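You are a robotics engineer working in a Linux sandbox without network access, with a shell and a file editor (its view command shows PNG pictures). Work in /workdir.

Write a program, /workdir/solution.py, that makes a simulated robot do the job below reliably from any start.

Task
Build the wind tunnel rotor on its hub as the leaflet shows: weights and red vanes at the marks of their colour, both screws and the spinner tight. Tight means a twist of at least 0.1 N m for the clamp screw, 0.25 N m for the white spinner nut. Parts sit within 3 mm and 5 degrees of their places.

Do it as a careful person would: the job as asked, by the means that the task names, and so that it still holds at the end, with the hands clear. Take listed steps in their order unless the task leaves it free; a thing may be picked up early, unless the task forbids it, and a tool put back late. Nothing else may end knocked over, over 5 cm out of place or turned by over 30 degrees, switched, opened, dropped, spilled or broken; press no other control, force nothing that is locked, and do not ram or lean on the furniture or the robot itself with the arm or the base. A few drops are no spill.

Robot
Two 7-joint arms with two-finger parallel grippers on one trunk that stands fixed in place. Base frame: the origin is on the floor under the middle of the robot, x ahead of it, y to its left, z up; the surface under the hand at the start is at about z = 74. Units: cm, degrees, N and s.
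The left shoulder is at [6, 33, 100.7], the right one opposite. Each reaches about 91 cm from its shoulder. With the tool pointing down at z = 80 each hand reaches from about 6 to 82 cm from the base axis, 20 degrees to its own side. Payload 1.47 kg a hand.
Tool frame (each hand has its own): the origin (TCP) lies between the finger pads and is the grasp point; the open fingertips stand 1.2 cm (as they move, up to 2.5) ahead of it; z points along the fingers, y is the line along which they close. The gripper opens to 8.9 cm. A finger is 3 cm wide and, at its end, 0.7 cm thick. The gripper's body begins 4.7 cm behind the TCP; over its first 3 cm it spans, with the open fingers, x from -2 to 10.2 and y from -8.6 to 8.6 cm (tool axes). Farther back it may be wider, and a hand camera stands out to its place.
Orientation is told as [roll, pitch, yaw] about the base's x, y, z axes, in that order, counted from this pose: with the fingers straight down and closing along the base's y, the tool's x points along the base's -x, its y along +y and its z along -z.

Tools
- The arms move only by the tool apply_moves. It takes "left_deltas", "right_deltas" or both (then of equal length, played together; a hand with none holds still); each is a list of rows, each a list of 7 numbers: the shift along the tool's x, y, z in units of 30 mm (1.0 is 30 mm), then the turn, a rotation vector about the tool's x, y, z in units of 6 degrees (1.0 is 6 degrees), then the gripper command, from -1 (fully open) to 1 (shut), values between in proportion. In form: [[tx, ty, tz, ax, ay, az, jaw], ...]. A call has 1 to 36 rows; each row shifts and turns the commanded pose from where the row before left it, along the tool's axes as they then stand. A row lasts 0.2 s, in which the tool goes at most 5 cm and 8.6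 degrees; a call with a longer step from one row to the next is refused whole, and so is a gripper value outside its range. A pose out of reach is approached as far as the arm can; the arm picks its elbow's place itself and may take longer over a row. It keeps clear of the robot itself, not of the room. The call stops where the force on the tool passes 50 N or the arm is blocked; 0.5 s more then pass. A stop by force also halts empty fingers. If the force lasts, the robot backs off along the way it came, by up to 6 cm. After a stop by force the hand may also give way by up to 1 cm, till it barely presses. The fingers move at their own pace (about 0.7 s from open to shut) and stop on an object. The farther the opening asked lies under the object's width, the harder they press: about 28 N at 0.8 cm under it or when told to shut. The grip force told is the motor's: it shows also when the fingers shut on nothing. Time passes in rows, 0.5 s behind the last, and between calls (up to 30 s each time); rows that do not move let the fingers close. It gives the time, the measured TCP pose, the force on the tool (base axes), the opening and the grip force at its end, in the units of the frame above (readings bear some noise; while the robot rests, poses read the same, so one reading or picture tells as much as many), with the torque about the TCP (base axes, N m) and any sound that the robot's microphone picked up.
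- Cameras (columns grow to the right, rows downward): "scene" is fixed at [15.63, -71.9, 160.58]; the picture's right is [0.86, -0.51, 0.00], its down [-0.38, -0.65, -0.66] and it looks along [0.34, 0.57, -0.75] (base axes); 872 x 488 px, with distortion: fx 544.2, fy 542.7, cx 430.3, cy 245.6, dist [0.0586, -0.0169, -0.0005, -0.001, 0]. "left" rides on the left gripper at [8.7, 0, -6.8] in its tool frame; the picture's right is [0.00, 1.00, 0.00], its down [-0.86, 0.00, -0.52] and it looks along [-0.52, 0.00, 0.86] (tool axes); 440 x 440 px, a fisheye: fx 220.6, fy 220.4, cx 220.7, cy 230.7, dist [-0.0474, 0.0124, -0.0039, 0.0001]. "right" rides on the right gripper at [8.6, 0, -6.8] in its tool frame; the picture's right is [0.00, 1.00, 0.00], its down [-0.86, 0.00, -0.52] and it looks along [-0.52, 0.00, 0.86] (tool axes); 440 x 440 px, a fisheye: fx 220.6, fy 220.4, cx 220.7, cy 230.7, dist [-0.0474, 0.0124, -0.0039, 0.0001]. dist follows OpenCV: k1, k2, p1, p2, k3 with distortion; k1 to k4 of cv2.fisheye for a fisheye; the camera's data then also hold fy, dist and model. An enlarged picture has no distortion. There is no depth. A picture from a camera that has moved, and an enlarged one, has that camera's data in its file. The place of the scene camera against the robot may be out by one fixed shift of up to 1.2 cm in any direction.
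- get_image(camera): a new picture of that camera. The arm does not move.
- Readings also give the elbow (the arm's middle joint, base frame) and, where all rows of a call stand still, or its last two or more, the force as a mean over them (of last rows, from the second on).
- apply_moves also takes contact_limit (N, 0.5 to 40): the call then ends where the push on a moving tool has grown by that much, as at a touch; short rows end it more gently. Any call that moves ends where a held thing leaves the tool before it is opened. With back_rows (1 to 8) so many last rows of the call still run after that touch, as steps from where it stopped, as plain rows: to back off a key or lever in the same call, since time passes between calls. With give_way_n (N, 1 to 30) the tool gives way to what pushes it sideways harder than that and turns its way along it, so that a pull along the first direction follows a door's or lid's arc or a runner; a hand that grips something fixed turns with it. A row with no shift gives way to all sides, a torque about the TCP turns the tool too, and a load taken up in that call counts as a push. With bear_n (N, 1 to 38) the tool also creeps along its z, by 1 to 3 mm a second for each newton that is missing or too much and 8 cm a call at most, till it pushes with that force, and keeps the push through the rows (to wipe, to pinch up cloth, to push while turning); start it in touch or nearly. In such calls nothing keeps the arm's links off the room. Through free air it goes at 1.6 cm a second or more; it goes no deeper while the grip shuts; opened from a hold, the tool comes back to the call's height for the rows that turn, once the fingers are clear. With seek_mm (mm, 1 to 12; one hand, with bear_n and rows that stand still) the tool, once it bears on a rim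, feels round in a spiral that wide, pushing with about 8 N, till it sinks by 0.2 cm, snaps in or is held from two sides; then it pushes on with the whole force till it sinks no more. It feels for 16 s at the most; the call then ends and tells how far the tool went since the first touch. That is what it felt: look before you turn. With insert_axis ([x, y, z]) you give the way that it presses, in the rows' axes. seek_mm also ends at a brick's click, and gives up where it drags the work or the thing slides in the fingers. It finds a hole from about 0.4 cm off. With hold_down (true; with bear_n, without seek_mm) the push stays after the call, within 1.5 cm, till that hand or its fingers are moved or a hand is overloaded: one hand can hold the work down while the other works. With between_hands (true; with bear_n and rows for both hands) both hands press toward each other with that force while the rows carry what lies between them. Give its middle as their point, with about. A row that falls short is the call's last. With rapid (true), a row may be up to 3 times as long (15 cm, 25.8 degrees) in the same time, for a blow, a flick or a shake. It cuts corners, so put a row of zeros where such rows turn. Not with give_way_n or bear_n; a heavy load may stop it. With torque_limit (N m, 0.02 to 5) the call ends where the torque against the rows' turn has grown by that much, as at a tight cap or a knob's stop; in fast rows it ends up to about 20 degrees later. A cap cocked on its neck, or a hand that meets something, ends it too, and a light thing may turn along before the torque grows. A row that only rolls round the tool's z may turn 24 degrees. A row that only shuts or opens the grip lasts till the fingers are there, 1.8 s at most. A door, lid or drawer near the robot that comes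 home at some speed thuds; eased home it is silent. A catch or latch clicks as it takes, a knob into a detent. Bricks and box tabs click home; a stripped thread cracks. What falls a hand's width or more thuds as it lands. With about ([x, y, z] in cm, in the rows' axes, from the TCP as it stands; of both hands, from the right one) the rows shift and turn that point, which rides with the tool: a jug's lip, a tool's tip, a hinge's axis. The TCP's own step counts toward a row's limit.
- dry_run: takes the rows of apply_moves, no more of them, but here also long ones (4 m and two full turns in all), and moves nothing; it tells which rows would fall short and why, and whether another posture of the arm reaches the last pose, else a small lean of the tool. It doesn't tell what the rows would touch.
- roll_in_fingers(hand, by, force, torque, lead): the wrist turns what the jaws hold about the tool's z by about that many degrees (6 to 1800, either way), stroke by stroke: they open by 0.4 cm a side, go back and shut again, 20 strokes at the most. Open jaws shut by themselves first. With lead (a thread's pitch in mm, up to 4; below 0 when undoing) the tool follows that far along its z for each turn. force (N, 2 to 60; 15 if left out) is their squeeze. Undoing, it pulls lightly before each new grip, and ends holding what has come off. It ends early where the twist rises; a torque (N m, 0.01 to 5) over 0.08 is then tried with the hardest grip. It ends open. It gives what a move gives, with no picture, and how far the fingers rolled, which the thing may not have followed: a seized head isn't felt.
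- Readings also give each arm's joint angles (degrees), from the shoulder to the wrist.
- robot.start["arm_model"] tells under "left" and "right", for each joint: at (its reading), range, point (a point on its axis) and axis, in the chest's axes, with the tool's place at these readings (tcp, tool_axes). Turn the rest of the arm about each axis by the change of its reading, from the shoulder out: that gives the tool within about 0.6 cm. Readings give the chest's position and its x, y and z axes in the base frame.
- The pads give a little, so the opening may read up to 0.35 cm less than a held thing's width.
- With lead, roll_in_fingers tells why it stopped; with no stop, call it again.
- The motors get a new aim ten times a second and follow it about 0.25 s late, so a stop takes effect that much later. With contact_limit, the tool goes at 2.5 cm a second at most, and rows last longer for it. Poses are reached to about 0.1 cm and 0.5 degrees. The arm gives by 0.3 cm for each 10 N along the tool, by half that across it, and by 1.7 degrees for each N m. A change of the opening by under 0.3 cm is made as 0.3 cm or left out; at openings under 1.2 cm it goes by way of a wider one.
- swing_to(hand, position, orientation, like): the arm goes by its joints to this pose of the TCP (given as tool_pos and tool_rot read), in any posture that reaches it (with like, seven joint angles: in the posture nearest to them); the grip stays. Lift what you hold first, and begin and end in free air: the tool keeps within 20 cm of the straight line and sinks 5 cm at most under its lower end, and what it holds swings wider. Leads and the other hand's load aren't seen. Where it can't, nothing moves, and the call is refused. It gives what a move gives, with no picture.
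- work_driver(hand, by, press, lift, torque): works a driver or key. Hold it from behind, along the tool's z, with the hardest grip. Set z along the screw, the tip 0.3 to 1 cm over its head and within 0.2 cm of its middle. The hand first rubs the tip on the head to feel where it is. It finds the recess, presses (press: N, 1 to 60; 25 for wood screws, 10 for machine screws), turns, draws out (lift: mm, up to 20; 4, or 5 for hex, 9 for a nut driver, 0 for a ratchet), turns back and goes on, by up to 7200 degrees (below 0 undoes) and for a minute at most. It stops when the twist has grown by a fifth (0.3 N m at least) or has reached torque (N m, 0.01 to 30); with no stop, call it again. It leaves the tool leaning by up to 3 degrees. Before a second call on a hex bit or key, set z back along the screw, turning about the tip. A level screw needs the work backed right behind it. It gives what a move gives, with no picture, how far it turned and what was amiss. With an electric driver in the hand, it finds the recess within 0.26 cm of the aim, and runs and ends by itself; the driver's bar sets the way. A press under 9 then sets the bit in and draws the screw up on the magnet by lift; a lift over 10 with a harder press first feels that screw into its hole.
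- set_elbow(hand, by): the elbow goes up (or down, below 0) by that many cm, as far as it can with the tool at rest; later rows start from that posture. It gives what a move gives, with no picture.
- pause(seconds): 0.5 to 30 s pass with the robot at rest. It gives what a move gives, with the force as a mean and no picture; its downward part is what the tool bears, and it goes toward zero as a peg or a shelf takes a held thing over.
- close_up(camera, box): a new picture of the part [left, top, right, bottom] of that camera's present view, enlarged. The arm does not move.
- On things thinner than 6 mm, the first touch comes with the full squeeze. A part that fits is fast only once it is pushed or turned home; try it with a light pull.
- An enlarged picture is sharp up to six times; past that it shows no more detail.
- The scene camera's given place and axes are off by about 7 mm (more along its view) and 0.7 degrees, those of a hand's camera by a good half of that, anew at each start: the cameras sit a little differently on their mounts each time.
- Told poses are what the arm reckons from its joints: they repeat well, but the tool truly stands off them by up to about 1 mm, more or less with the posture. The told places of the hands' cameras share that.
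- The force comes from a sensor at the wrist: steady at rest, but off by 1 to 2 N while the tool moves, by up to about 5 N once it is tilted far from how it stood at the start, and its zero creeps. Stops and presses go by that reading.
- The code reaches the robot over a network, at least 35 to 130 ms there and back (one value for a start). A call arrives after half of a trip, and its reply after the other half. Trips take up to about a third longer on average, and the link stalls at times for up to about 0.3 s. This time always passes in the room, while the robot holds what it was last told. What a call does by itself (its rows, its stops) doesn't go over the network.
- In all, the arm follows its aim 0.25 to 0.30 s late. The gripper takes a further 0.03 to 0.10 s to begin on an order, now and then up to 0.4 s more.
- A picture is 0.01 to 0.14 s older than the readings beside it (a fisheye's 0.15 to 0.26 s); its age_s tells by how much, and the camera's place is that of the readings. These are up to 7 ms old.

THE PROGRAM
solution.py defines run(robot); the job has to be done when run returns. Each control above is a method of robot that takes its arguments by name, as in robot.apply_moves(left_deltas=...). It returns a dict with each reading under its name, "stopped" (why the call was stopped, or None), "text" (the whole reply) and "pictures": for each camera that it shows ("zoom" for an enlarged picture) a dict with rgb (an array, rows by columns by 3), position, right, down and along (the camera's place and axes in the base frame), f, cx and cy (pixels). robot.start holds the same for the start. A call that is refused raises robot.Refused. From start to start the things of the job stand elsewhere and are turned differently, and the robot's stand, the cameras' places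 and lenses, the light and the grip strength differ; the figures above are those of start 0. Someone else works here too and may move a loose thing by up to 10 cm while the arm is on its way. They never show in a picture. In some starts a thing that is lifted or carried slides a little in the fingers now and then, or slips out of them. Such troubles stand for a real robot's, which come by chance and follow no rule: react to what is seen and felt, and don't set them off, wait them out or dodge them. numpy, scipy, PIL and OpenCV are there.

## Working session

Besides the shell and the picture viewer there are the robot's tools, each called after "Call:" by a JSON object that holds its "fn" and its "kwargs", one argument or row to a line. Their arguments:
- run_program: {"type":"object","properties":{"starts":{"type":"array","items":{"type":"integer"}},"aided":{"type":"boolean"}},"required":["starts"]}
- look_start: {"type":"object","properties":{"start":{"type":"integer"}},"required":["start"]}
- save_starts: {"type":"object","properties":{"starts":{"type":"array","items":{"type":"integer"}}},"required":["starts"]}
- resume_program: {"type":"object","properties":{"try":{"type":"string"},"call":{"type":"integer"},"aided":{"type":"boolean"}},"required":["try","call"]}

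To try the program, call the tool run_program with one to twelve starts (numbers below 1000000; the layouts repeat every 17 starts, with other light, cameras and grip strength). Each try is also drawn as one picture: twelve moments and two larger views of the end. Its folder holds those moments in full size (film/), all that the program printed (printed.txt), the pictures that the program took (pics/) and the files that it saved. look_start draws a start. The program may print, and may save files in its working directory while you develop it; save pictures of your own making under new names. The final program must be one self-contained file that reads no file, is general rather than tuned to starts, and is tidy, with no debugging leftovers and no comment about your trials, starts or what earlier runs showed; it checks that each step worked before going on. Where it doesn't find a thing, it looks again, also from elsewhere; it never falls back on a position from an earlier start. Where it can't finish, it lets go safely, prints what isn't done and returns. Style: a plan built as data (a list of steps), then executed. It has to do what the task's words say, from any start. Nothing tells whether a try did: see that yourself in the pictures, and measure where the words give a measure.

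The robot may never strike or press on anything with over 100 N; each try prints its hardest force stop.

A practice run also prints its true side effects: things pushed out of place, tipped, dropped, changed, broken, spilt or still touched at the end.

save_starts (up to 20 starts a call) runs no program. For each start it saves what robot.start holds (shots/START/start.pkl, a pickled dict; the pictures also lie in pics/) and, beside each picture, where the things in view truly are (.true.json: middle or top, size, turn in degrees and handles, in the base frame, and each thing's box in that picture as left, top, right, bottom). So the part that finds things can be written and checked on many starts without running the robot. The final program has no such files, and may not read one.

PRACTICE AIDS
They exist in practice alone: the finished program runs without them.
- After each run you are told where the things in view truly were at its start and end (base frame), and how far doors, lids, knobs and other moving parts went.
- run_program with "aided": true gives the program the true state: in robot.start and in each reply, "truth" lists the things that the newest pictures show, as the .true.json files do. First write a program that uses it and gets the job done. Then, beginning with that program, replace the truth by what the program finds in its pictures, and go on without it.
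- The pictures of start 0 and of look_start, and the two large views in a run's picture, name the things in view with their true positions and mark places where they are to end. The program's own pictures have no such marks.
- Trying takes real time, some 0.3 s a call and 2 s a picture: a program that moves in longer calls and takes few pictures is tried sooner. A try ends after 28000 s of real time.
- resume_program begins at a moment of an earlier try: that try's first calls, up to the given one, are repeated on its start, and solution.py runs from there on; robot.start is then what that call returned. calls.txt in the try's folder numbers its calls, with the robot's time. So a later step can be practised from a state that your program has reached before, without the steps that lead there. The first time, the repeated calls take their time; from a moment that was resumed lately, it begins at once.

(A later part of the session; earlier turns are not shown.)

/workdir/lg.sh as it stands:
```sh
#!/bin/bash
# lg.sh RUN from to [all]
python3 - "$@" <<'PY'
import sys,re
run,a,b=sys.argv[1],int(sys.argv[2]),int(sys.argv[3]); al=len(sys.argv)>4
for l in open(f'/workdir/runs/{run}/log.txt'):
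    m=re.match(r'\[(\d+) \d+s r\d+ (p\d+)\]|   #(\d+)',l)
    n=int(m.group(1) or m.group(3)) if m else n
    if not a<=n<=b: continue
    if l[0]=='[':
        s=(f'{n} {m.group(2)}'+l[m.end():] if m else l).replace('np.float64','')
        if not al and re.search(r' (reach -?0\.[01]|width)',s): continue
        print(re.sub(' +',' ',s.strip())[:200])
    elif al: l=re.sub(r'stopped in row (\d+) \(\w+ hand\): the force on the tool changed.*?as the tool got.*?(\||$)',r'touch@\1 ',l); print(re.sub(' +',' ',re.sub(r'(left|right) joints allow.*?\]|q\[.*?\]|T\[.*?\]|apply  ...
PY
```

Call:
{"fn": "run_program", "kwargs": {
  "starts": [140,141,142,143,144,145,146,147,148,149,150,151]
}}

```text
start 140: the program ran to its end; ended at 1952 s after 768 calls; force stops 0; side effects: none; picture: runs/047_start140/film.png
truly, at the start (base frame, cm): brass balance weight middle [42.4, 31.1, 75.4], turned -169.0 degrees; brass balance weight middle [39.8, 15.7, 76.0], turned -107.0 degrees; blue balance weight middle [33.4, 21.8, 75.4], turned 57.0 degrees; blue balance weight middle [31.9, 15.1, 75.4], turned -33.0 degrees; steel dowel pin middle [41.3, 37.6, 76.2], turned 6.0 degrees; steel dowel pin middle [33.2, 26.9, 76.2], turned 14.0 degrees; black rotor vane middle [44.7, -38.8, 76.6], turned -99.0 degrees; black rotor vane middle [67.2, -22.4, 75.1], turned -97.0 degrees; red gauge vane middle [36.4, -37.5, 76.6], turned -99.0 degrees; black rotor vane middle [50.7, -23.8, 75.1], turned 138.0 degrees; black rotor vane middle [61.3, -41.4, 76.6], turned -99.0 degrees; black rotor vane middle [40.5, -38.1, 76.6], turned -99.0 degrees; red gauge vane middle [53.0, -40.1, 76.6], turned -99.0 degrees; black rotor vane middle [34.6, -19.8, 75.1], turned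 80.0 degrees; rotor clamp disc middle [63.7, 2.5, 75.0], turned 179.0 degrees; yellow power ring middle [50.7, 46.8, 74.9], turned 88.0 degrees
truly, at the end (base frame, cm): brass balance weight middle [52.1, -12.2, 80.4], turned 49.0 degrees; brass balance weight middle [47.0, -12.1, 80.4], turned -9.0 degrees; blue balance weight middle [47.1, -7.0, 80.4], turned 26.0 degrees; blue balance weight middle [52.2, -7.1, 80.4], turned 47.0 degrees; steel dowel pin middle [46.0, -9.5, 81.2], turned -48.0 degrees; steel dowel pin middle [53.2, -9.8, 81.2], turned -40.0 degrees; black rotor vane middle [45.1, -19.8, 80.6], turned -113.0 degrees; black rotor vane middle [45.6, 0.7, 80.5], turned 111.0 degrees; red gauge vane middle [39.2, -13.6, 80.6], turned -159.0 degrees; black rotor vane middle [54.1, 0.5, 80.5], turned 66.0 degrees; black rotor vane middle [53.5, -20.0, 80.6], turned -69.0 degrees; black rotor vane middle [39.5, -5.1, 80.6], turned 156.0 degrees; red gauge vane middle [59.9, -5.6, 80.6], turned 21.0 degrees; black rotor vane middle [59.7, -14.2, 80.6], turned -25.0 degrees; rotor clamp disc middle [49.5, -9.7, 83.0], turned -92.0 degrees; yellow power ring middle [49.6, -9.6, 85.0], turned 134.0 degrees
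left []
real 1660 cpu 103

start 141: the program ran to its end; ended at 2261 s after 926 calls; force stops 0; side effects: none; picture: runs/047_start141/film.png
truly, at the start (base frame, cm): brass balance weight middle [43.3, 22.0, 75.4], turned -14.0 degrees; brass balance weight middle [52.8, 15.1, 76.0], turned -60.0 degrees; blue balance weight middle [50.7, 18.7, 76.0], turned -60.0 degrees; blue balance weight middle [48.2, -1.3, 75.4], turned -54.0 degrees; steel dowel pin middle [52.2, 24.5, 76.8], turned -60.0 degrees; steel dowel pin middle [54.3, 20.9, 76.8], turned -60.0 degrees; black rotor vane middle [58.6, -39.7, 76.6], turned -90.0 degrees; black rotor vane middle [71.2, -39.5, 76.6], turned -90.0 degrees; red gauge vane middle [50.2, -39.7, 76.6], turned -90.0 degrees; black rotor vane middle [62.8, -39.6, 76.6], turned -90.0 degrees; black rotor vane middle [79.1, -37.4, 74.9], turned 87.0 degrees; black rotor vane middle [54.4, -39.7, 76.6], turned -90.0 degrees; red gauge vane middle [71.9, -27.6, 75.1], turned -163.0 degrees; black rotor vane middle [44.9, -44.5, 75.2], turned -91.0 degrees; rotor clamp disc middle [72.5, 5.5, 75.0], turned 77.0 degrees; yellow power ring middle [75.5, 21.6, 74.9], turned 35.0 degrees
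truly, at the end (base frame, cm): brass balance weight middle [63.0, -15.3, 80.4], turned -141.0 degrees; blue balance weight middle [57.9, -10.3, 80.4], turned -82.0 degrees; blue balance weight middle [63.0, -10.2, 80.4], turned 57.0 degrees; steel dowel pin middle [56.9, -12.9, 81.2], turned -3.0 degrees; steel dowel pin middle [64.1, -12.8, 81.2], turned -21.0 degrees; black rotor vane middle [56.1, -2.6, 80.5], turned 113.0 degrees; black rotor vane middle [56.3, -23.1, 80.5], turned -112.0 degrees; red gauge vane middle [50.2, -17.2, 80.5], turned -156.0 degrees; black rotor vane middle [64.6, -2.5, 80.6], turned 68.0 degrees; black rotor vane middle [64.8, -23.0, 80.5], turned -67.0 degrees; black rotor vane middle [50.1, -8.7, 80.5], turned 158.0 degrees; red gauge vane middle [70.7, -8.5, 80.5], turned 23.0 degrees; black rotor vane middle [70.7, -17.1, 80.5], turned -23.0 degrees; rotor clamp disc middle [60.4, -12.9, 83.0], turned -89.0 degrees; yellow power ring middle [60.5, -12.8, 85.0], turned -71.0 degrees; green radio ring middle [60.5, -12.9, 86.5], turned 41.0 degrees
fit black vane 2: the black vane slipped out of the right hand
fit black vane 4: the black vane slipped out of the right hand
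fit green ring 1: the green ring slipped out of the left hand
start the spinner on its thread: the spinner slipped out of the right hand
left []
real 1859 cpu 144

start 142: the program ran to its end; ended at 2061 s after 818 calls; force stops 0; side effects: none; picture: runs/047_start142/film.png
truly, at the start (base frame, cm): brass balance weight middle [46.0, 22.0, 75.4], turned -128.0 degrees; brass balance weight middle [53.8, 20.3, 76.0], turned -109.0 degrees; blue balance weight middle [45.0, 9.0, 75.4], turned 21.0 degrees; blue balance weight middle [43.7, 18.0, 75.4], turned -29.0 degrees; steel dowel pin middle [47.5, 17.0, 76.2], turned -40.0 degrees; steel dowel pin middle [59.1, 23.0, 76.8], turned -109.0 degrees; black rotor vane middle [56.3, -38.8, 76.6], turned -90.0 degrees; black rotor vane middle [68.9, -38.7, 76.6], turned -90.0 degrees; red gauge vane middle [47.9, -38.8, 76.6], turned -90.0 degrees; black rotor vane middle [61.6, -27.4, 75.1], turned -144.0 degrees; black rotor vane middle [82.5, -34.8, 75.1], turned -72.0 degrees; black rotor vane middle [52.1, -38.8, 76.6], turned -90.0 degrees; red gauge vane middle [64.7, -38.7, 76.6], turned -90.0 degrees; black rotor vane middle [48.0, -26.6, 75.1], turned -6.0 degrees; rotor clamp disc middle [73.4, 12.5, 75.0], turned -89.0 degrees; yellow power ring middle [74.1, 32.7, 74.9], turned 126.0 degrees
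truly, at the end (base frame, cm): brass balance weight middle [62.7, -13.3, 80.4], turned 100.0 degrees; brass balance weight middle [57.6, -13.1, 80.4], turned -24.0 degrees; blue balance weight middle [62.9, -8.2, 80.4], turned 122.0 degrees; blue balance weight middle [57.8, -8.0, 80.4], turned -63.0 degrees; steel dowel pin middle [63.9, -10.7, 81.2], turned 108.0 degrees; steel dowel pin middle [56.7, -10.5, 81.2], turned -112.0 degrees; black rotor vane middle [55.7, -20.8, 80.5], turned -114.0 degrees; black rotor vane middle [64.2, -21.0, 80.5], turned -69.0 degrees; red gauge vane middle [49.9, -14.5, 80.5], turned -159.0 degrees; black rotor vane middle [64.8, -0.5, 80.5], turned 66.0 degrees; black rotor vane middle [70.4, -15.2, 80.5], turned -24.0 degrees; black rotor vane middle [50.2, -6.1, 80.5], turned 156.0 degrees; red gauge vane middle [70.7, -6.7, 80.6], turned 21.0 degrees; black rotor vane middle [56.4, -0.2, 80.6], turned 111.0 degrees; rotor clamp disc middle [60.3, -10.6, 83.0], turned -92.0 degrees; yellow power ring middle [60.3, -10.6, 85.0], turned -153.0 degrees
fit blue weight 1: the blue weight slipped out of the left hand
fit dowel pin 1: the dowel pin slipped out of the right hand
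left []
real 1671 cpu 115

start 143: the program ran to its end; ended at 2135 s after 842 calls; force stops 0; side effects: none; picture: runs/047_start143/film.png
truly, at the start (base frame, cm): brass balance weight middle [33.0, 17.3, 75.4], turned -167.0 degrees; brass balance weight middle [29.8, 20.3, 75.4], turned 83.0 degrees; blue balance weight middle [33.8, 25.7, 75.4], turned -77.0 degrees; blue balance weight middle [32.3, 5.7, 75.4], turned -16.0 degrees; steel dowel pin middle [33.7, 22.3, 76.2], turned -159.0 degrees; steel dowel pin middle [44.7, 27.8, 76.8], turned -72.0 degrees; black rotor vane middle [58.6, -33.8, 76.6], turned -85.0 degrees; black rotor vane middle [71.5, -11.9, 75.1], turned -11.0 degrees; red gauge vane middle [38.4, -23.7, 75.1], turned 160.0 degrees; black rotor vane middle [62.8, -33.5, 76.6], turned -85.0 degrees; black rotor vane middle [80.2, -37.2, 75.1], turned -87.0 degrees; black rotor vane middle [54.4, -34.2, 76.6], turned -85.0 degrees; red gauge vane middle [67.0, -33.1, 76.6], turned -85.0 degrees; black rotor vane middle [44.6, -39.6, 75.2], turned -79.0 degrees; rotor clamp disc middle [61.1, 12.9, 75.0], turned -170.0 degrees; yellow power ring middle [65.3, 27.4, 74.9], turned -9.0 degrees
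truly, at the end (base frame, cm): brass balance weight middle [46.9, -9.2, 80.4], turned -76.0 degrees; brass balance weight middle [52.0, -8.5, 80.4], turned 56.0 degrees; blue balance weight middle [46.2, -4.2, 80.4], turned 63.0 degrees; blue balance weight middle [51.2, -3.5, 80.4], turned 118.0 degrees; steel dowel pin middle [52.7, -5.8, 81.3], turned 53.0 degrees; steel dowel pin middle [45.5, -6.9, 81.2], turned 2.0 degrees; black rotor vane middle [38.3, -3.6, 80.6], turned 166.0 degrees; black rotor vane middle [51.8, 4.4, 80.6], turned 76.0 degrees; red gauge vane middle [58.6, -0.6, 80.6], turned 31.0 degrees; black rotor vane middle [46.4, -17.1, 80.6], turned -104.0 degrees; black rotor vane middle [59.9, -9.0, 80.6], turned -14.0 degrees; black rotor vane middle [43.4, 3.2, 80.6], turned 121.0 degrees; red gauge vane middle [39.5, -12.0, 80.6], turned -149.0 degrees; black rotor vane middle [54.8, -15.8, 80.6], turned -59.0 degrees; rotor clamp disc middle [49.1, -6.3, 83.0], turned -81.0 degrees; yellow power ring middle [49.1, -6.3, 85.0], turned -39.0 degrees
fit blue weight 2: the blue weight slipped out of the right hand
start the spinner on its thread: the spinner slipped out of the right hand
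left []
real 1791 cpu 126

start 144: the program ran to its end; ended at 2398 s after 989 calls; force stops 0; side effects: none; picture: runs/047_start144/film.png
truly, at the start (base frame, cm): brass balance weight middle [44.1, 11.2, 75.4], turned -48.0 degrees; brass balance weight middle [55.9, -2.2, 76.0], turned -76.0 degrees; blue balance weight middle [38.5, -4.0, 75.4], turned 50.0 degrees; blue balance weight middle [40.9, -24.4, 75.4], turned 118.0 degrees; steel dowel pin middle [58.0, 6.9, 76.8], turned -76.0 degrees; steel dowel pin middle [59.0, 2.9, 76.8], turned -76.0 degrees; black rotor vane middle [43.9, -55.1, 76.6], turned -107.0 degrees; black rotor vane middle [56.0, -58.7, 76.6], turned -107.0 degrees; red gauge vane middle [35.2, -37.9, 75.1], turned 122.0 degrees; black rotor vane middle [47.9, -56.3, 76.6], turned -107.0 degrees; black rotor vane middle [60.4, -62.0, 76.3], turned 78.0 degrees; black rotor vane middle [39.9, -53.9, 76.6], turned -107.0 degrees; red gauge vane middle [53.2, -41.8, 75.1], turned 140.0 degrees; black rotor vane middle [31.8, -51.5, 76.6], turned -107.0 degrees; rotor clamp disc middle [82.4, 19.4, 75.0], turned -152.0 degrees; yellow power ring middle [59.4, -15.7, 74.9], turned 85.0 degrees
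truly, at the end (base frame, cm): brass balance weight middle [49.5, -29.0, 80.4], turned 37.0 degrees; brass balance weight middle [54.4, -30.1, 80.4], turned 159.0 degrees; blue balance weight middle [50.6, -24.1, 80.4], turned -77.0 degrees; blue balance weight middle [55.6, -25.2, 80.4], turned -11.0 degrees; steel dowel pin middle [49.0, -26.3, 81.2], turned -109.0 degrees; steel dowel pin middle [56.0, -27.9, 81.2], turned -109.0 degrees; black rotor vane middle [43.5, -20.7, 80.5], turned 144.0 degrees; black rotor vane middle [54.4, -38.0, 80.6], turned -80.0 degrees; red gauge vane middle [41.6, -29.0, 80.6], turned -170.0 degrees; black rotor vane middle [58.9, -18.1, 80.5], turned 55.0 degrees; black rotor vane middle [61.6, -33.5, 80.5], turned -35.0 degrees; black rotor vane middle [50.7, -16.2, 80.5], turned 99.0 degrees; red gauge vane middle [63.5, -25.3, 80.6], turned 9.0 degrees; black rotor vane middle [46.1, -36.2, 80.5], turned -125.0 degrees; rotor clamp disc middle [52.5, -27.1, 83.0], turned -103.0 degrees; yellow power ring middle [52.6, -27.2, 85.0], turned 133.0 degrees
fit dowel pin 2: the right arm met something on its way
left []
real 1988 cpu 151

start 145: the program ran to its end; ended at 1720 s after 720 calls; force stops 0; side effects: none; picture: runs/047_start145/film.png
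truly, at the start (base frame, cm): brass balance weight middle [38.3, 26.3, 75.4], turned -175.0 degrees; brass balance weight middle [43.3, 10.6, 76.0], turned -76.0 degrees; blue balance weight middle [42.3, 14.7, 76.0], turned -76.0 degrees; blue balance weight middle [30.7, 6.4, 75.4], turned 83.0 degrees; steel dowel pin middle [31.5, 17.3, 76.2], turned -55.0 degrees; steel dowel pin middle [46.4, 15.7, 76.8], turned -76.0 degrees; black rotor vane middle [38.5, -25.3, 75.1], turned -19.0 degrees; black rotor vane middle [62.6, -39.3, 76.6], turned -80.0 degrees; red gauge vane middle [41.9, -43.0, 76.6], turned -80.0 degrees; black rotor vane middle [54.3, -40.7, 76.6], turned -80.0 degrees; black rotor vane middle [61.3, -22.5, 74.9], turned 128.0 degrees; black rotor vane middle [46.1, -42.2, 76.6], turned -80.0 degrees; red gauge vane middle [58.5, -40.0, 76.6], turned -80.0 degrees; black rotor vane middle [37.8, -43.7, 76.6], turned -80.0 degrees; rotor clamp disc middle [61.6, 7.4, 75.0], turned -81.0 degrees; yellow power ring middle [53.4, 28.4, 74.9], turned -108.0 degrees
truly, at the end (base frame, cm): brass balance weight middle [52.2, -13.6, 80.4], turned 49.0 degrees; brass balance weight middle [47.2, -14.2, 80.4], turned 44.0 degrees; blue balance weight middle [51.7, -8.6, 80.4], turned -76.0 degrees; blue balance weight middle [46.6, -9.1, 80.4], turned 68.0 degrees; steel dowel pin middle [45.8, -11.8, 81.2], turned 157.0 degrees; steel dowel pin middle [53.0, -10.9, 81.2], turned -107.0 degrees; black rotor vane middle [44.0, -1.7, 80.6], turned 119.0 degrees; black rotor vane middle [54.8, -21.0, 80.5], turned -61.0 degrees; red gauge vane middle [39.7, -16.7, 80.6], turned -151.0 degrees; black rotor vane middle [46.4, -22.0, 80.5], turned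 -105.0 degrees; black rotor vane middle [52.5, -0.7, 80.5], turned 74.0 degrees; black rotor vane middle [38.7, -8.3, 80.5], turned 164.0 degrees; red gauge vane middle [59.1, -6.0, 80.6], turned 29.0 degrees; black rotor vane middle [60.0, -14.4, 80.5], turned -16.0 degrees; rotor clamp disc middle [49.4, -11.3, 83.0], turned -84.0 degrees; yellow power ring middle [49.4, -11.4, 85.0], turned -144.0 degrees
left []
real 1446 cpu 83

start 146: the program ran to its end; ended at 1872 s after 748 calls; force stops 0; side effects: none; picture: runs/047_start146/film.png
truly, at the start (base frame, cm): brass balance weight middle [39.7, 32.4, 75.4], turned -137.0 degrees; brass balance weight middle [37.9, 12.2, 76.0], turned -97.0 degrees; blue balance weight middle [33.6, 21.7, 74.7], turned -108.0 degrees; blue balance weight middle [33.7, 12.1, 75.4], turned -80.0 degrees; steel dowel pin middle [42.1, 39.0, 76.2], turned -151.0 degrees; steel dowel pin middle [42.6, 15.9, 76.8], turned -97.0 degrees; black rotor vane middle [45.6, -38.6, 76.6], turned -95.0 degrees; black rotor vane middle [64.7, -48.0, 75.1], turned -128.0 degrees; red gauge vane middle [37.2, -37.9, 76.6], turned -95.0 degrees; black rotor vane middle [49.8, -39.0, 76.6], turned -95.0 degrees; black rotor vane middle [58.7, -30.1, 75.1], turned 167.0 degrees; black rotor vane middle [41.4, -38.2, 76.6], turned -95.0 degrees; red gauge vane middle [54.0, -39.4, 76.6], turned -95.0 degrees; black rotor vane middle [33.1, -37.5, 76.6], turned -95.0 degrees; rotor clamp disc middle [61.4, 12.5, 75.0], turned 35.0 degrees; yellow power ring middle [46.5, 27.7, 74.9], turned 1.0 degrees
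truly, at the end (base frame, cm): brass balance weight middle [52.4, -14.9, 80.4], turned 75.0 degrees; brass balance weight middle [47.3, -14.5, 80.4], turned 3.0 degrees; blue balance weight middle [47.8, -9.4, 80.4], turned -172.0 degrees; blue balance weight middle [52.9, -9.8, 80.4], turned 116.0 degrees; steel dowel pin middle [46.5, -11.8, 81.2], turned 151.0 degrees; steel dowel pin middle [53.7, -12.4, 81.2], turned 106.0 degrees; black rotor vane middle [46.8, -1.5, 80.5], turned 107.0 degrees; black rotor vane middle [59.9, -17.3, 80.6], turned -28.0 degrees; red gauge vane middle [39.5, -15.4, 80.6], turned -162.0 degrees; black rotor vane middle [44.9, -22.0, 80.6], turned -118.0 degrees; black rotor vane middle [55.2, -2.3, 80.5], turned 62.0 degrees; black rotor vane middle [40.2, -7.0, 80.6], turned 152.0 degrees; red gauge vane middle [60.7, -8.8, 80.6], turned 18.0 degrees; black rotor vane middle [53.4, -22.7, 80.6], turned -73.0 degrees; rotor clamp disc middle [50.1, -12.1, 83.0], turned -95.0 degrees; yellow power ring middle [50.1, -12.1, 85.0], turned -43.0 degrees
left []
real 1595 cpu 87

start 147: the program ran to its end; ended at 1858 s after 746 calls; force stops 0; side effects: none; picture: runs/047_start147/film.png
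truly, at the start (base frame, cm): brass balance weight middle [30.1, 22.7, 75.4], turned 53.0 degrees; brass balance weight middle [35.1, 22.8, 76.0], turned -96.0 degrees; blue balance weight middle [35.5, 26.9, 76.0], turned -96.0 degrees; blue balance weight middle [35.4, 12.1, 75.4], turned -84.0 degrees; steel dowel pin middle [48.6, 43.1, 76.2], turned -174.0 degrees; steel dowel pin middle [39.7, 26.5, 76.8], turned -96.0 degrees; black rotor vane middle [39.8, -33.0, 76.6], turned -98.0 degrees; black rotor vane middle [52.3, -34.7, 76.6], turned -98.0 degrees; red gauge vane middle [31.5, -31.9, 76.6], turned -98.0 degrees; black rotor vane middle [44.0, -33.6, 76.6], turned -98.0 degrees; black rotor vane middle [67.7, -18.9, 75.1], turned 51.0 degrees; black rotor vane middle [35.7, -32.5, 76.6], turned -98.0 degrees; red gauge vane middle [49.2, -21.7, 75.1], turned -155.0 degrees; black rotor vane middle [27.3, -31.3, 76.6], turned -98.0 degrees; rotor clamp disc middle [71.8, 31.5, 75.0], turned -176.0 degrees; yellow power ring middle [51.8, 13.8, 74.9], turned -39.0 degrees
truly, at the end (base frame, cm): brass balance weight middle [49.2, -8.7, 80.4], turned 26.0 degrees; brass balance weight middle [44.2, -8.2, 80.4], turned -13.0 degrees; blue balance weight middle [44.6, -3.1, 80.4], turned -118.0 degrees; steel dowel pin middle [43.3, -5.6, 81.2], turned -126.0 degrees; steel dowel pin middle [50.5, -6.3, 81.2], turned -148.0 degrees; black rotor vane middle [43.7, 4.7, 80.5], turned 107.0 degrees; black rotor vane middle [50.2, -16.6, 80.6], turned -73.0 degrees; red gauge vane middle [36.3, -9.2, 80.6], turned -163.0 degrees; black rotor vane middle [41.7, -15.7, 80.6], turned -118.0 degrees; black rotor vane middle [52.1, 3.9, 80.5], turned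 62.0 degrees; black rotor vane middle [37.1, -0.7, 80.6], turned 152.0 degrees; red gauge vane middle [57.5, -2.7, 80.6], turned 18.0 degrees; black rotor vane middle [56.7, -11.2, 80.6], turned -28.0 degrees; rotor clamp disc middle [46.9, -5.9, 83.0], turned -95.0 degrees; yellow power ring middle [47.0, -6.0, 85.0], turned -66.0 degrees; green radio ring middle [46.9, -6.0, 86.5], turned -139.0 degrees
fit red vane 1: the green ring is not where it was
left []
real 1556 cpu 106

start 148: the program ran to its end; ended at 1987 s after 776 calls; force stops 0; side effects: none; picture: runs/047_start148/film.png
truly, at the start (base frame, cm): brass balance weight middle [59.5, 21.7, 75.4], turned 122.0 degrees; brass balance weight middle [46.4, -8.3, 75.4], turned 15.0 degrees; blue balance weight middle [40.7, 11.9, 75.4], turned -152.0 degrees; blue balance weight middle [40.4, -0.8, 75.4], turned -53.0 degrees; steel dowel pin middle [58.8, 1.1, 76.2], turned -43.0 degrees; steel dowel pin middle [52.0, 9.3, 76.8], turned 172.0 degrees; black rotor vane middle [42.6, -55.8, 76.6], turned -93.0 degrees; black rotor vane middle [55.2, -56.5, 76.6], turned -93.0 degrees; red gauge vane middle [34.2, -55.4, 76.6], turned -93.0 degrees; black rotor vane middle [35.1, -37.0, 75.1], turned 142.0 degrees; black rotor vane middle [65.3, -63.0, 75.1], turned -108.0 degrees; black rotor vane middle [38.4, -55.6, 76.6], turned -93.0 degrees; red gauge vane middle [51.0, -56.3, 76.6], turned -93.0 degrees; black rotor vane middle [30.0, -55.1, 76.6], turned -93.0 degrees; rotor clamp disc middle [69.4, -12.3, 75.0], turned 1.0 degrees; yellow power ring middle [39.6, -16.5, 74.9], turned -175.0 degrees
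truly, at the end (base frame, cm): brass balance weight middle [49.0, -29.8, 80.4], turned 116.0 degrees; steel dowel pin middle [55.5, -28.6, 81.3], turned -174.0 degrees; steel dowel pin middle [48.5, -27.1, 81.2], turned 130.0 degrees; black rotor vane middle [50.0, -16.9, 80.5], turned 101.0 degrees; black rotor vane middle [45.7, -37.0, 80.5], turned -124.0 degrees; red gauge vane middle [41.1, -29.9, 80.6], turned -169.0 degrees; black rotor vane middle [58.3, -18.6, 80.5], turned 56.0 degrees; black rotor vane middle [54.0, -38.8, 80.5], turned -79.0 degrees; black rotor vane middle [42.8, -21.6, 80.5], turned 146.0 degrees; red gauge vane middle [63.0, -25.8, 80.5], turned 11.0 degrees; black rotor vane middle [61.2, -34.1, 80.5], turned -34.0 degrees; rotor clamp disc middle [52.0, -27.8, 83.0], turned 78.0 degrees; yellow power ring middle [52.0, -27.8, 85.0], turned -72.0 degrees; green radio ring middle [52.0, -27.8, 86.5], turned 15.0 degrees; clamp screw middle [51.3, -31.4, 82.1], turned -151.0 degrees; white spinner nut middle [52.0, -27.8, 90.0], turned 94.0 degrees
fit black vane 5: the black vane slipped out of the right hand
left []
real 1702 cpu 113

start 149: the program ran to its end; ended at 1827 s after 747 calls; force stops 0; side effects: none; picture: runs/047_start149/film.png
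truly, at the start (base frame, cm): brass balance weight middle [40.1, 37.3, 75.4], turned -8.0 degrees; brass balance weight middle [39.0, 15.9, 76.0], turned -79.0 degrees; blue balance weight middle [33.0, 22.2, 75.4], turned 111.0 degrees; blue balance weight middle [34.6, 4.8, 75.4], turned -165.0 degrees; steel dowel pin middle [31.8, 28.0, 76.2], turned 165.0 degrees; steel dowel pin middle [42.3, 20.8, 76.8], turned -79.0 degrees; black rotor vane middle [59.2, -35.8, 76.6], turned -80.0 degrees; black rotor vane middle [71.6, -33.5, 76.6], turned -80.0 degrees; red gauge vane middle [50.9, -37.3, 76.6], turned -80.0 degrees; black rotor vane middle [63.3, -35.0, 76.6], turned -80.0 degrees; black rotor vane middle [89.7, -30.2, 75.1], turned 16.0 degrees; black rotor vane middle [55.0, -36.5, 76.6], turned -80.0 degrees; red gauge vane middle [75.0, -17.9, 75.1], turned -72.0 degrees; black rotor vane middle [49.6, -24.1, 75.1], turned -32.0 degrees; rotor clamp disc middle [63.2, 14.1, 75.0], turned 77.0 degrees; yellow power ring middle [51.7, 31.8, 74.9], turned -10.0 degrees
truly, at the end (base frame, cm): brass balance weight middle [59.4, -11.1, 80.4], turned 102.0 degrees; brass balance weight middle [54.4, -12.0, 80.4], turned 33.0 degrees; blue balance weight middle [53.5, -6.9, 80.4], turned 87.0 degrees; blue balance weight middle [58.5, -6.0, 80.4], turned -136.0 degrees; steel dowel pin middle [52.9, -9.7, 81.2], turned 122.0 degrees; steel dowel pin middle [60.0, -8.4, 81.2], turned 138.0 degrees; black rotor vane middle [50.5, 0.3, 80.6], turned 123.0 degrees; black rotor vane middle [62.4, -18.4, 80.5], turned -58.0 degrees; red gauge vane middle [47.1, -15.0, 80.5], turned -147.0 degrees; black rotor vane middle [54.1, -19.9, 80.5], turned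 -102.0 degrees; black rotor vane middle [67.3, -11.3, 80.6], turned -12.0 degrees; black rotor vane middle [45.6, -6.7, 80.6], turned 168.0 degrees; red gauge vane middle [65.8, -3.0, 80.6], turned 33.0 degrees; black rotor vane middle [58.8, 1.8, 80.6], turned 78.0 degrees; rotor clamp disc middle [56.4, -9.0, 83.0], turned -79.0 degrees; yellow power ring middle [56.4, -9.1, 85.0], turned -39.0 degrees
left []
real 1589 cpu 107

start 150: the program ran to its end; ended at 1916 s after 761 calls; force stops 0; side effects: none; picture: runs/047_start150/film.png
truly, at the start (base frame, cm): brass balance weight middle [41.5, 24.3, 75.4], turned 15.0 degrees; brass balance weight middle [39.0, 1.0, 75.4], turned 40.0 degrees; blue balance weight middle [40.1, 19.8, 75.4], turned 17.0 degrees; blue balance weight middle [40.2, -3.6, 75.4], turned -86.0 degrees; steel dowel pin middle [48.3, 21.2, 76.2], turned 144.0 degrees; steel dowel pin middle [46.6, 14.0, 76.8], turned -105.0 degrees; black rotor vane middle [37.2, -45.7, 76.6], turned -107.0 degrees; black rotor vane middle [64.5, -29.7, 75.1], turned 93.0 degrees; red gauge vane middle [29.1, -43.2, 76.6], turned -107.0 degrees; black rotor vane middle [41.2, -46.9, 76.6], turned -107.0 degrees; black rotor vane middle [71.1, -50.7, 75.1], turned -58.0 degrees; black rotor vane middle [33.1, -44.4, 76.6], turned -107.0 degrees; red gauge vane middle [45.2, -48.1, 76.6], turned -107.0 degrees; black rotor vane middle [40.5, -28.3, 75.1], turned -27.0 degrees; rotor clamp disc middle [66.7, 19.6, 75.0], turned -69.0 degrees; yellow power ring middle [60.8, 1.1, 74.9], turned -80.0 degrees
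truly, at the end (base frame, cm): brass balance weight middle [50.4, -22.2, 80.4], turned -141.0 degrees; blue balance weight middle [46.8, -16.1, 80.4], turned -33.0 degrees; blue balance weight middle [51.7, -17.3, 80.4], turned -89.0 degrees; steel dowel pin middle [45.1, -18.3, 81.2], turned 92.0 degrees; steel dowel pin middle [52.1, -20.1, 81.2], turned 97.0 degrees; black rotor vane middle [41.9, -28.0, 80.5], turned -127.0 degrees; black rotor vane middle [47.1, -8.2, 80.6], turned 98.0 degrees; red gauge vane middle [37.6, -20.7, 80.5], turned -172.0 degrees; black rotor vane middle [50.1, -30.2, 80.5], turned -81.0 degrees; black rotor vane middle [57.5, -25.8, 80.5], turned -37.0 degrees; black rotor vane middle [39.8, -12.4, 80.5], turned 142.0 degrees; red gauge vane middle [59.6, -17.7, 80.6], turned 7.0 degrees; black rotor vane middle [55.3, -10.4, 80.6], turned 53.0 degrees; rotor clamp disc middle [48.6, -19.2, 83.0], turned -105.0 degrees; yellow power ring middle [48.7, -19.2, 85.0], turned -93.0 degrees; green radio ring middle [48.6, -19.1, 86.5], turned -3.0 degrees
left []
real 1573 cpu 96

start 151: the program ran to its end; ended at 1789 s after 728 calls; force stops 0; side effects: none; picture: runs/047_start151/film.png
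truly, at the start (base frame, cm): brass balance weight middle [39.4, 29.5, 75.4], turned 163.0 degrees; brass balance weight middle [45.0, 3.8, 75.4], turned 99.0 degrees; blue balance weight middle [40.6, 18.7, 76.0], turned -74.0 degrees; blue balance weight middle [42.9, 10.6, 76.0], turned -74.0 degrees; steel dowel pin middle [40.7, 33.2, 76.2], turned -12.0 degrees; steel dowel pin middle [44.6, 19.8, 76.8], turned -74.0 degrees; black rotor vane middle [49.1, -24.0, 75.1], turned 99.0 degrees; black rotor vane middle [70.0, -36.3, 76.6], turned -81.0 degrees; red gauge vane middle [49.3, -39.7, 76.6], turned -81.0 degrees; black rotor vane middle [71.2, -14.6, 75.1], turned 21.0 degrees; black rotor vane middle [76.8, -25.3, 75.1], turned 98.0 degrees; black rotor vane middle [53.4, -39.0, 76.6], turned -81.0 degrees; red gauge vane middle [65.9, -37.0, 76.6], turned -81.0 degrees; black rotor vane middle [45.2, -40.4, 76.6], turned -81.0 degrees; rotor clamp disc middle [59.6, 16.9, 75.0], turned 89.0 degrees; yellow power ring middle [49.5, 32.2, 74.9], turned -68.0 degrees
truly, at the end (base frame, cm): brass balance weight middle [59.9, -10.2, 80.4], turned -149.0 degrees; brass balance weight middle [54.8, -10.9, 80.4], turned 113.0 degrees; blue balance weight middle [54.2, -5.8, 80.4], turned 165.0 degrees; blue balance weight middle [59.3, -5.2, 80.4], turned 44.0 degrees; steel dowel pin middle [53.5, -8.5, 81.2], turned -62.0 degrees; steel dowel pin middle [60.6, -7.6, 81.2], turned 150.0 degrees; black rotor vane middle [51.6, 1.7, 80.5], turned 119.0 degrees; black rotor vane middle [62.5, -17.7, 80.5], turned -61.0 degrees; red gauge vane middle [47.4, -13.5, 80.5], turned -151.0 degrees; black rotor vane middle [60.0, 2.7, 80.5], turned 74.0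 degrees; black rotor vane middle [46.4, -5.0, 80.6], turned 164.0 degrees; black rotor vane middle [54.1, -18.7, 80.5], turned -105.0 degrees; red gauge vane middle [66.7, -2.6, 80.6], turned 29.0 degrees; black rotor vane middle [67.7, -11.0, 80.5], turned -16.0 degrees; rotor clamp disc middle [57.1, -8.0, 83.0], turned 97.0 degrees; yellow power ring middle [57.0, -8.1, 85.0], turned 141.0 degrees
left []
real 1462 cpu 93
```

```bash
cd /workdir && export OMP_NUM_THREADS=1 && python3 an.py 047 10 2>&1 | cut -c1-170; echo; for d in runs/047_*; do echo $d $(grep -E "work_driver|roll_in" $d/log.txt | grep -oE "[0-9.]+ N m[^|]{0,0}" | tr '\n' ' '); done; grep -E "work_driver|roll_in" runs/047_start140/log.txt | cut -c1-520
```

```text
== 047_start140 last: tighten the spinner | seeks 7 links (8.0, 'driver', '1') elbow (114, '394')
  719/p141 height yellow ring 0.05
== 047_start141 last: tighten the spinner | seeks 10 links (4.4, 'driver', '608') elbow (105, '614')
  458/p90 TROUBLE fit black vane 2 the black vane slipped out of the right hand
  537/p106 TROUBLE fit black vane 4 the black vane slipped out of the right hand
  748/p148 insert screw 0.57 [ 0.2 -0.9 -0.8] [0.06 0.14]
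  751/p148 insert screw 0.55 [ 0.5 -0.8 -0.8] [-0.03 0.2 ]
  754/p148 insert screw -0.04 [ 0.8 -0.8 -1.2] [-0.06 0.02]
  786/p155 sight driver [ 0.01 -0.13] 0.21 0.49
  798/p159 load2 [0.2 0.02 0.47] 0.39 0.73 1
  812/p163 load2 [ 0.19 0.01 -0.15] 0.20 0.69 1
  858/p170 TROUBLE fit green ring 1 the green ring slipped out of the left hand
  893/p178 TROUBLE start the spinner on its thread the spinner slipped out of the right hand
== 047_start142 last: tighten the spinner | seeks 6 links (2.2, 'driver', '586') elbow (107, '172')
  174/p50 TROUBLE fit blue weight 1 the blue weight slipped out of the left hand
  246/p64 load2 [ 0.03 -0. 0.2 ] 0.81 0.84 1
  266/p66 TROUBLE fit dowel pin 1 the dowel pin slipped out of the right hand
  433/p90 load2 [0.08 0.01 0.01] 3.54 0.63 1
  491/p102 sight black vane [0.02 0.01] 0.40 0.49
  609/p125 load2 [-0.03 0.12 -0.21] 1.29 0.73 1
  705/p142 insert screw -0.04 [-0.4 -2.1 -0.4] [-0.04 0.04]
== 047_start143 last: tighten the spinner | seeks 2 links (2.4, 'driver', '631') elbow (105, '431')
  187/p50 TROUBLE fit blue weight 2 the blue weight slipped out of the right hand
  572/p119 load2 [0.11 0.03 0.65] 2.94 0.75 1
  593/p124 sight black vane [ 0.02 -0.29] 0.28 0.43
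  729/p154 load2 [ 0.03 -0.19 0.34] 0.05 0.57 1
  #794 heard: thud 
  794/p164 TROUBLE start the spinner on its thread the spinner slipped out of the right hand
== 047_start144 last: tighten the spinner | seeks 11 links (4.5, 'driver', '738') elbow (106, '743')
  200/p55 height blue weight 0.05
  344/p92 height brass weight 0.05
  386/p95 pressed 0.06
  428/p98 TROUBLE fit dowel pin 2 the right arm met something on its way
  484/p105 pressed 0.05
  544/p115 height red vane 0.06
  577/p125 load2 [ 0.01 -0.12 0.24] 0.38 0.67 1
  620/p130 height black vane 0.08
  665/p138 height black vane 0.07
  690/p141 height black vane 0.05
== 047_start145 last: tighten the spinner | seeks 8 links (8.0, 'driver', '1') elbow (110, '234')
== 047_start146 last: tighten the spinner | seeks 9 links (6.5, 'driver', '526') elbow (106, '568')
== 047_start147 last: tighten the spinner | seeks 3 links (7.0, 'driver', '514') elbow (107, '701')
  325/p72 sight green ring [0. 0.] 0.00 0.00
  327/p73 sight green ring [0. 0.] 0.00 0.00
  327/p73 TROUBLE fit red vane 1 the green ring is not where it was
  337/p76 examined green ring [63.87 1.08 74.65] [ 3.78 -5.47 0. ] 0.00 0.03
== 047_start148 last: tighten the spinner | seeks 7 links (7.6, 'driver', '753') elbow (101, '377')
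  486/p100 TROUBLE fit black vane 5 the black vane slipped out of the right hand
  539/p115 load2 [-0.18 0.2 0.27] 5.90 0.58 1
  666/p140 load2 [ 0.06 -0.04 0.35] 0.15 0.79 1
  683/p144 load2 [ 0.03 -0.01 0.4 ] 0.04 0.62 1
  735/p155 load2 [ 0.14 -0.05 0.06] 2.42 0.91 1
== 047_start149 last: tighten the spinner | seeks 8 links (2.4, 'driver', '497') elbow (100, '502')
  173/p48 height blue weight -0.26
  206/p56 load2 [-0.11 0.12 -0.14] 1.30 0.83 1
  238/p59 height brass weight -0.20
  310/p70 sight red vane [0.18 0.13] 1.52 0.39
  330/p73 height red vane -0.22
  558/p117 height clamp disc -0.20
  600/p123 insert screw 0.72 [-0.3 0.7 -0.1] [0.1 0.12]
  603/p123 insert screw 0.72 [-0.5 0.8 -0.5] [-0.13 0.19]
  606/p123 insert screw 0.22 [ 2. 0.2 -0.5] [ 0.09 -0.09]
  612/p123 insert screw 0.25 [ 2.6 0.8 -0.7] [ 0.09 -0.11]
== 047_start150 last: tighten the spinner | seeks 6 links (8.0, 'driver', '1') elbow (108, '365')
== 047_start151 last: tighten the spinner | seeks 4 links (8.0, 'driver', '1') elbow (107, '238')
  479/p96 handover [-0.09 0.11 -0.14] [ 0.8 -0.32 -0.16] 0.34
  644/p130 load2 [ 0.09 -0.15 0.04] 0.06 0.66 1
  669/p134 sight yellow ring [-0.03 0.07] 2.58 0.42
  685/p137 sight green ring [0.02 0.06] 1.93 0.47

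runs/047_start140
runs/047_start141
runs/047_start142
runs/047_start143
runs/047_start144
runs/047_start145
runs/047_start146
runs/047_start147
runs/047_start148
runs/047_start149
runs/047_start150
runs/047_start151
```

```bash
cd /workdir && grep -E "twist|torque asked" runs/047_start140/log.txt | cut -c1-420; for d in runs/047_*; do echo $d $(grep -E "\] (driven|height spinner)" $d/log.txt | awk '{print $NF}' | tr '\n' ' ') $(grep -cE "torque asked" $d/log.txt); done; ./lg.sh 047_start144 420 432 a | cut -c1-230
```

```text
   #674 work_ r 0 {'hand': 'right', 'by': 3600, 'press': 10, 'lift': 4, 'torque': 0.3} p[49.56, -5.94, 101.27] r[0.2, -0.1, -22.9] F[0.0, 0.2, -5.1] T[0.01, -0.1, 0.03] w4.2 g27.4 q[1, 8, 33, 101, -4, 72, -122] the twist has grown heard: click | turned: 0.0 | stopped: the twist has grown
   #687 work_ r 0 {'hand': 'right', 'by': 3600, 'press': 10, 'lift': 4, 'torque': 0.3} p[49.4, -13.09, 101.29] r[-0.3, 0.5, 81.9] F[-0.1, 0.2, -5.0] T[-0.05, -0.11, 0.04] w4.2 g27.4 q[8, 0, 17, 109, -1, 71, 123] the twist has grown heard: click | turned: 0.0 | stopped: the twist has grown
   #763 roll_ l 0 {'hand': 'left', 'by': 1800, 'lead': 1.5, 'torque': 0.4} p[49.63, -9.55, 89.77] r[0.0, -0.6, 43.6] F[-0.3, 0.3, 0.3] T[-0.04, -0.06, -0.01] w6.64 g0.1 q[22, 34, 29, 86, -18, 64, -81] the twist at the wrist rose to the torque asked for fingers rolled: 132.0 | strokes: 3 | stopped: the twist at the wrist rose to the torque asked for
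runs/047_start140 -0.05 -0.05 0.01 1
runs/047_start141 -0.03 0.00 -0.13 1
runs/047_start142 -0.03 0.00 -0.20 1
runs/047_start143 -0.03 -0.01 -0.09 1
runs/047_start144 -0.04 -0.04 0.00 1
runs/047_start145 -0.06 -0.02 -0.12 1
runs/047_start146 -0.06 -0.04 -0.17 1
runs/047_start147 -0.03 -0.03 -0.13 1
runs/047_start148 -0.08 -0.02 -0.21 1
runs/047_start149 -0.01 -0.04 -0.17 1
runs/047_start150 -0.02 0.01 -0.11 1
runs/047_start151 -0.06 -0.02 -0.16 1
 #420 r 2 p[49.14 -26.25 85.75] r[0.3 -0.2 -50.9] F[-1.0 -0.4 15.1] w1.2 g28.3 
 #421 r 2 p[49.13 -26.27 85.69] r[0.5 -0.3 -50.9] F[-0.2 -0.7 16.0] w1.2 g28.1 
 #422 r 1 p[49.12 -26.27 85.68] r[0.5 -0.3 -50.9] F[-0.3 -0.5 17.0] w1.2 g27.5 
 #423 r 14 p[49.08 -26.28 85.62] r[0.6 -0.3 -50.9] F[-0.2 -0.5 17.1] w1.2 g27.6 
 #424 r 14 p[49.07 -26.29 85.58] r[0.6 -0.3 -50.9] F[0.4 -0.2 17.1] w1.2 g27.5 
 #425 r 3 p[49.06 -26.29 85.58] r[0.7 -0.3 -50.9] F[2.5 0.0 1.3] w1.2 g27.8 
 #426 r 1 contact_limit: 1 p[49.07 -26.29 85.58] r[0.6 -0.3 -50.9] F[1.5 0.1 0.2] w1.2 g27.8 touch@1 touch@1
426 p98 pushed 1.00
 #427 r 4 p[49.04 -26.28 85.67] r[-0.3 0.1 -50.4] F[4.2 1.4 -14.8] w1.2 g28.1 
 #428 r 1 contact_limit: 1 p[49.07 -26.25 85.71] r[-0.4 0.1 -50.4] F[0.2 0.5 -1.7] w1.2 g27.9 touch@1 touch@1
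428 p98 TROUBLE fit dowel pin 2 the right arm met something on its way
 #429 r 5 contact_limit: 25 p[49.03 -26.22 87.2] r[-0.4 0.1 -50.4] F[0.4 0.4 -0.6] w1.2 g27.7 
430 p99 load [-0.07 0.02 -0.11] 0.00 0.86
 #431 r 36 p[62.91 -43.91 83.41] r[-0.2 -0.3 62.7] F[0.1 0.8 -0.7] w1.2 g27.8 
 #432 r 5 p[63.88 -45.25 83.43] r[-0.1 -0.3 45.1] F[0.3 0.4 -0.6] w1.2 g28.8 
```

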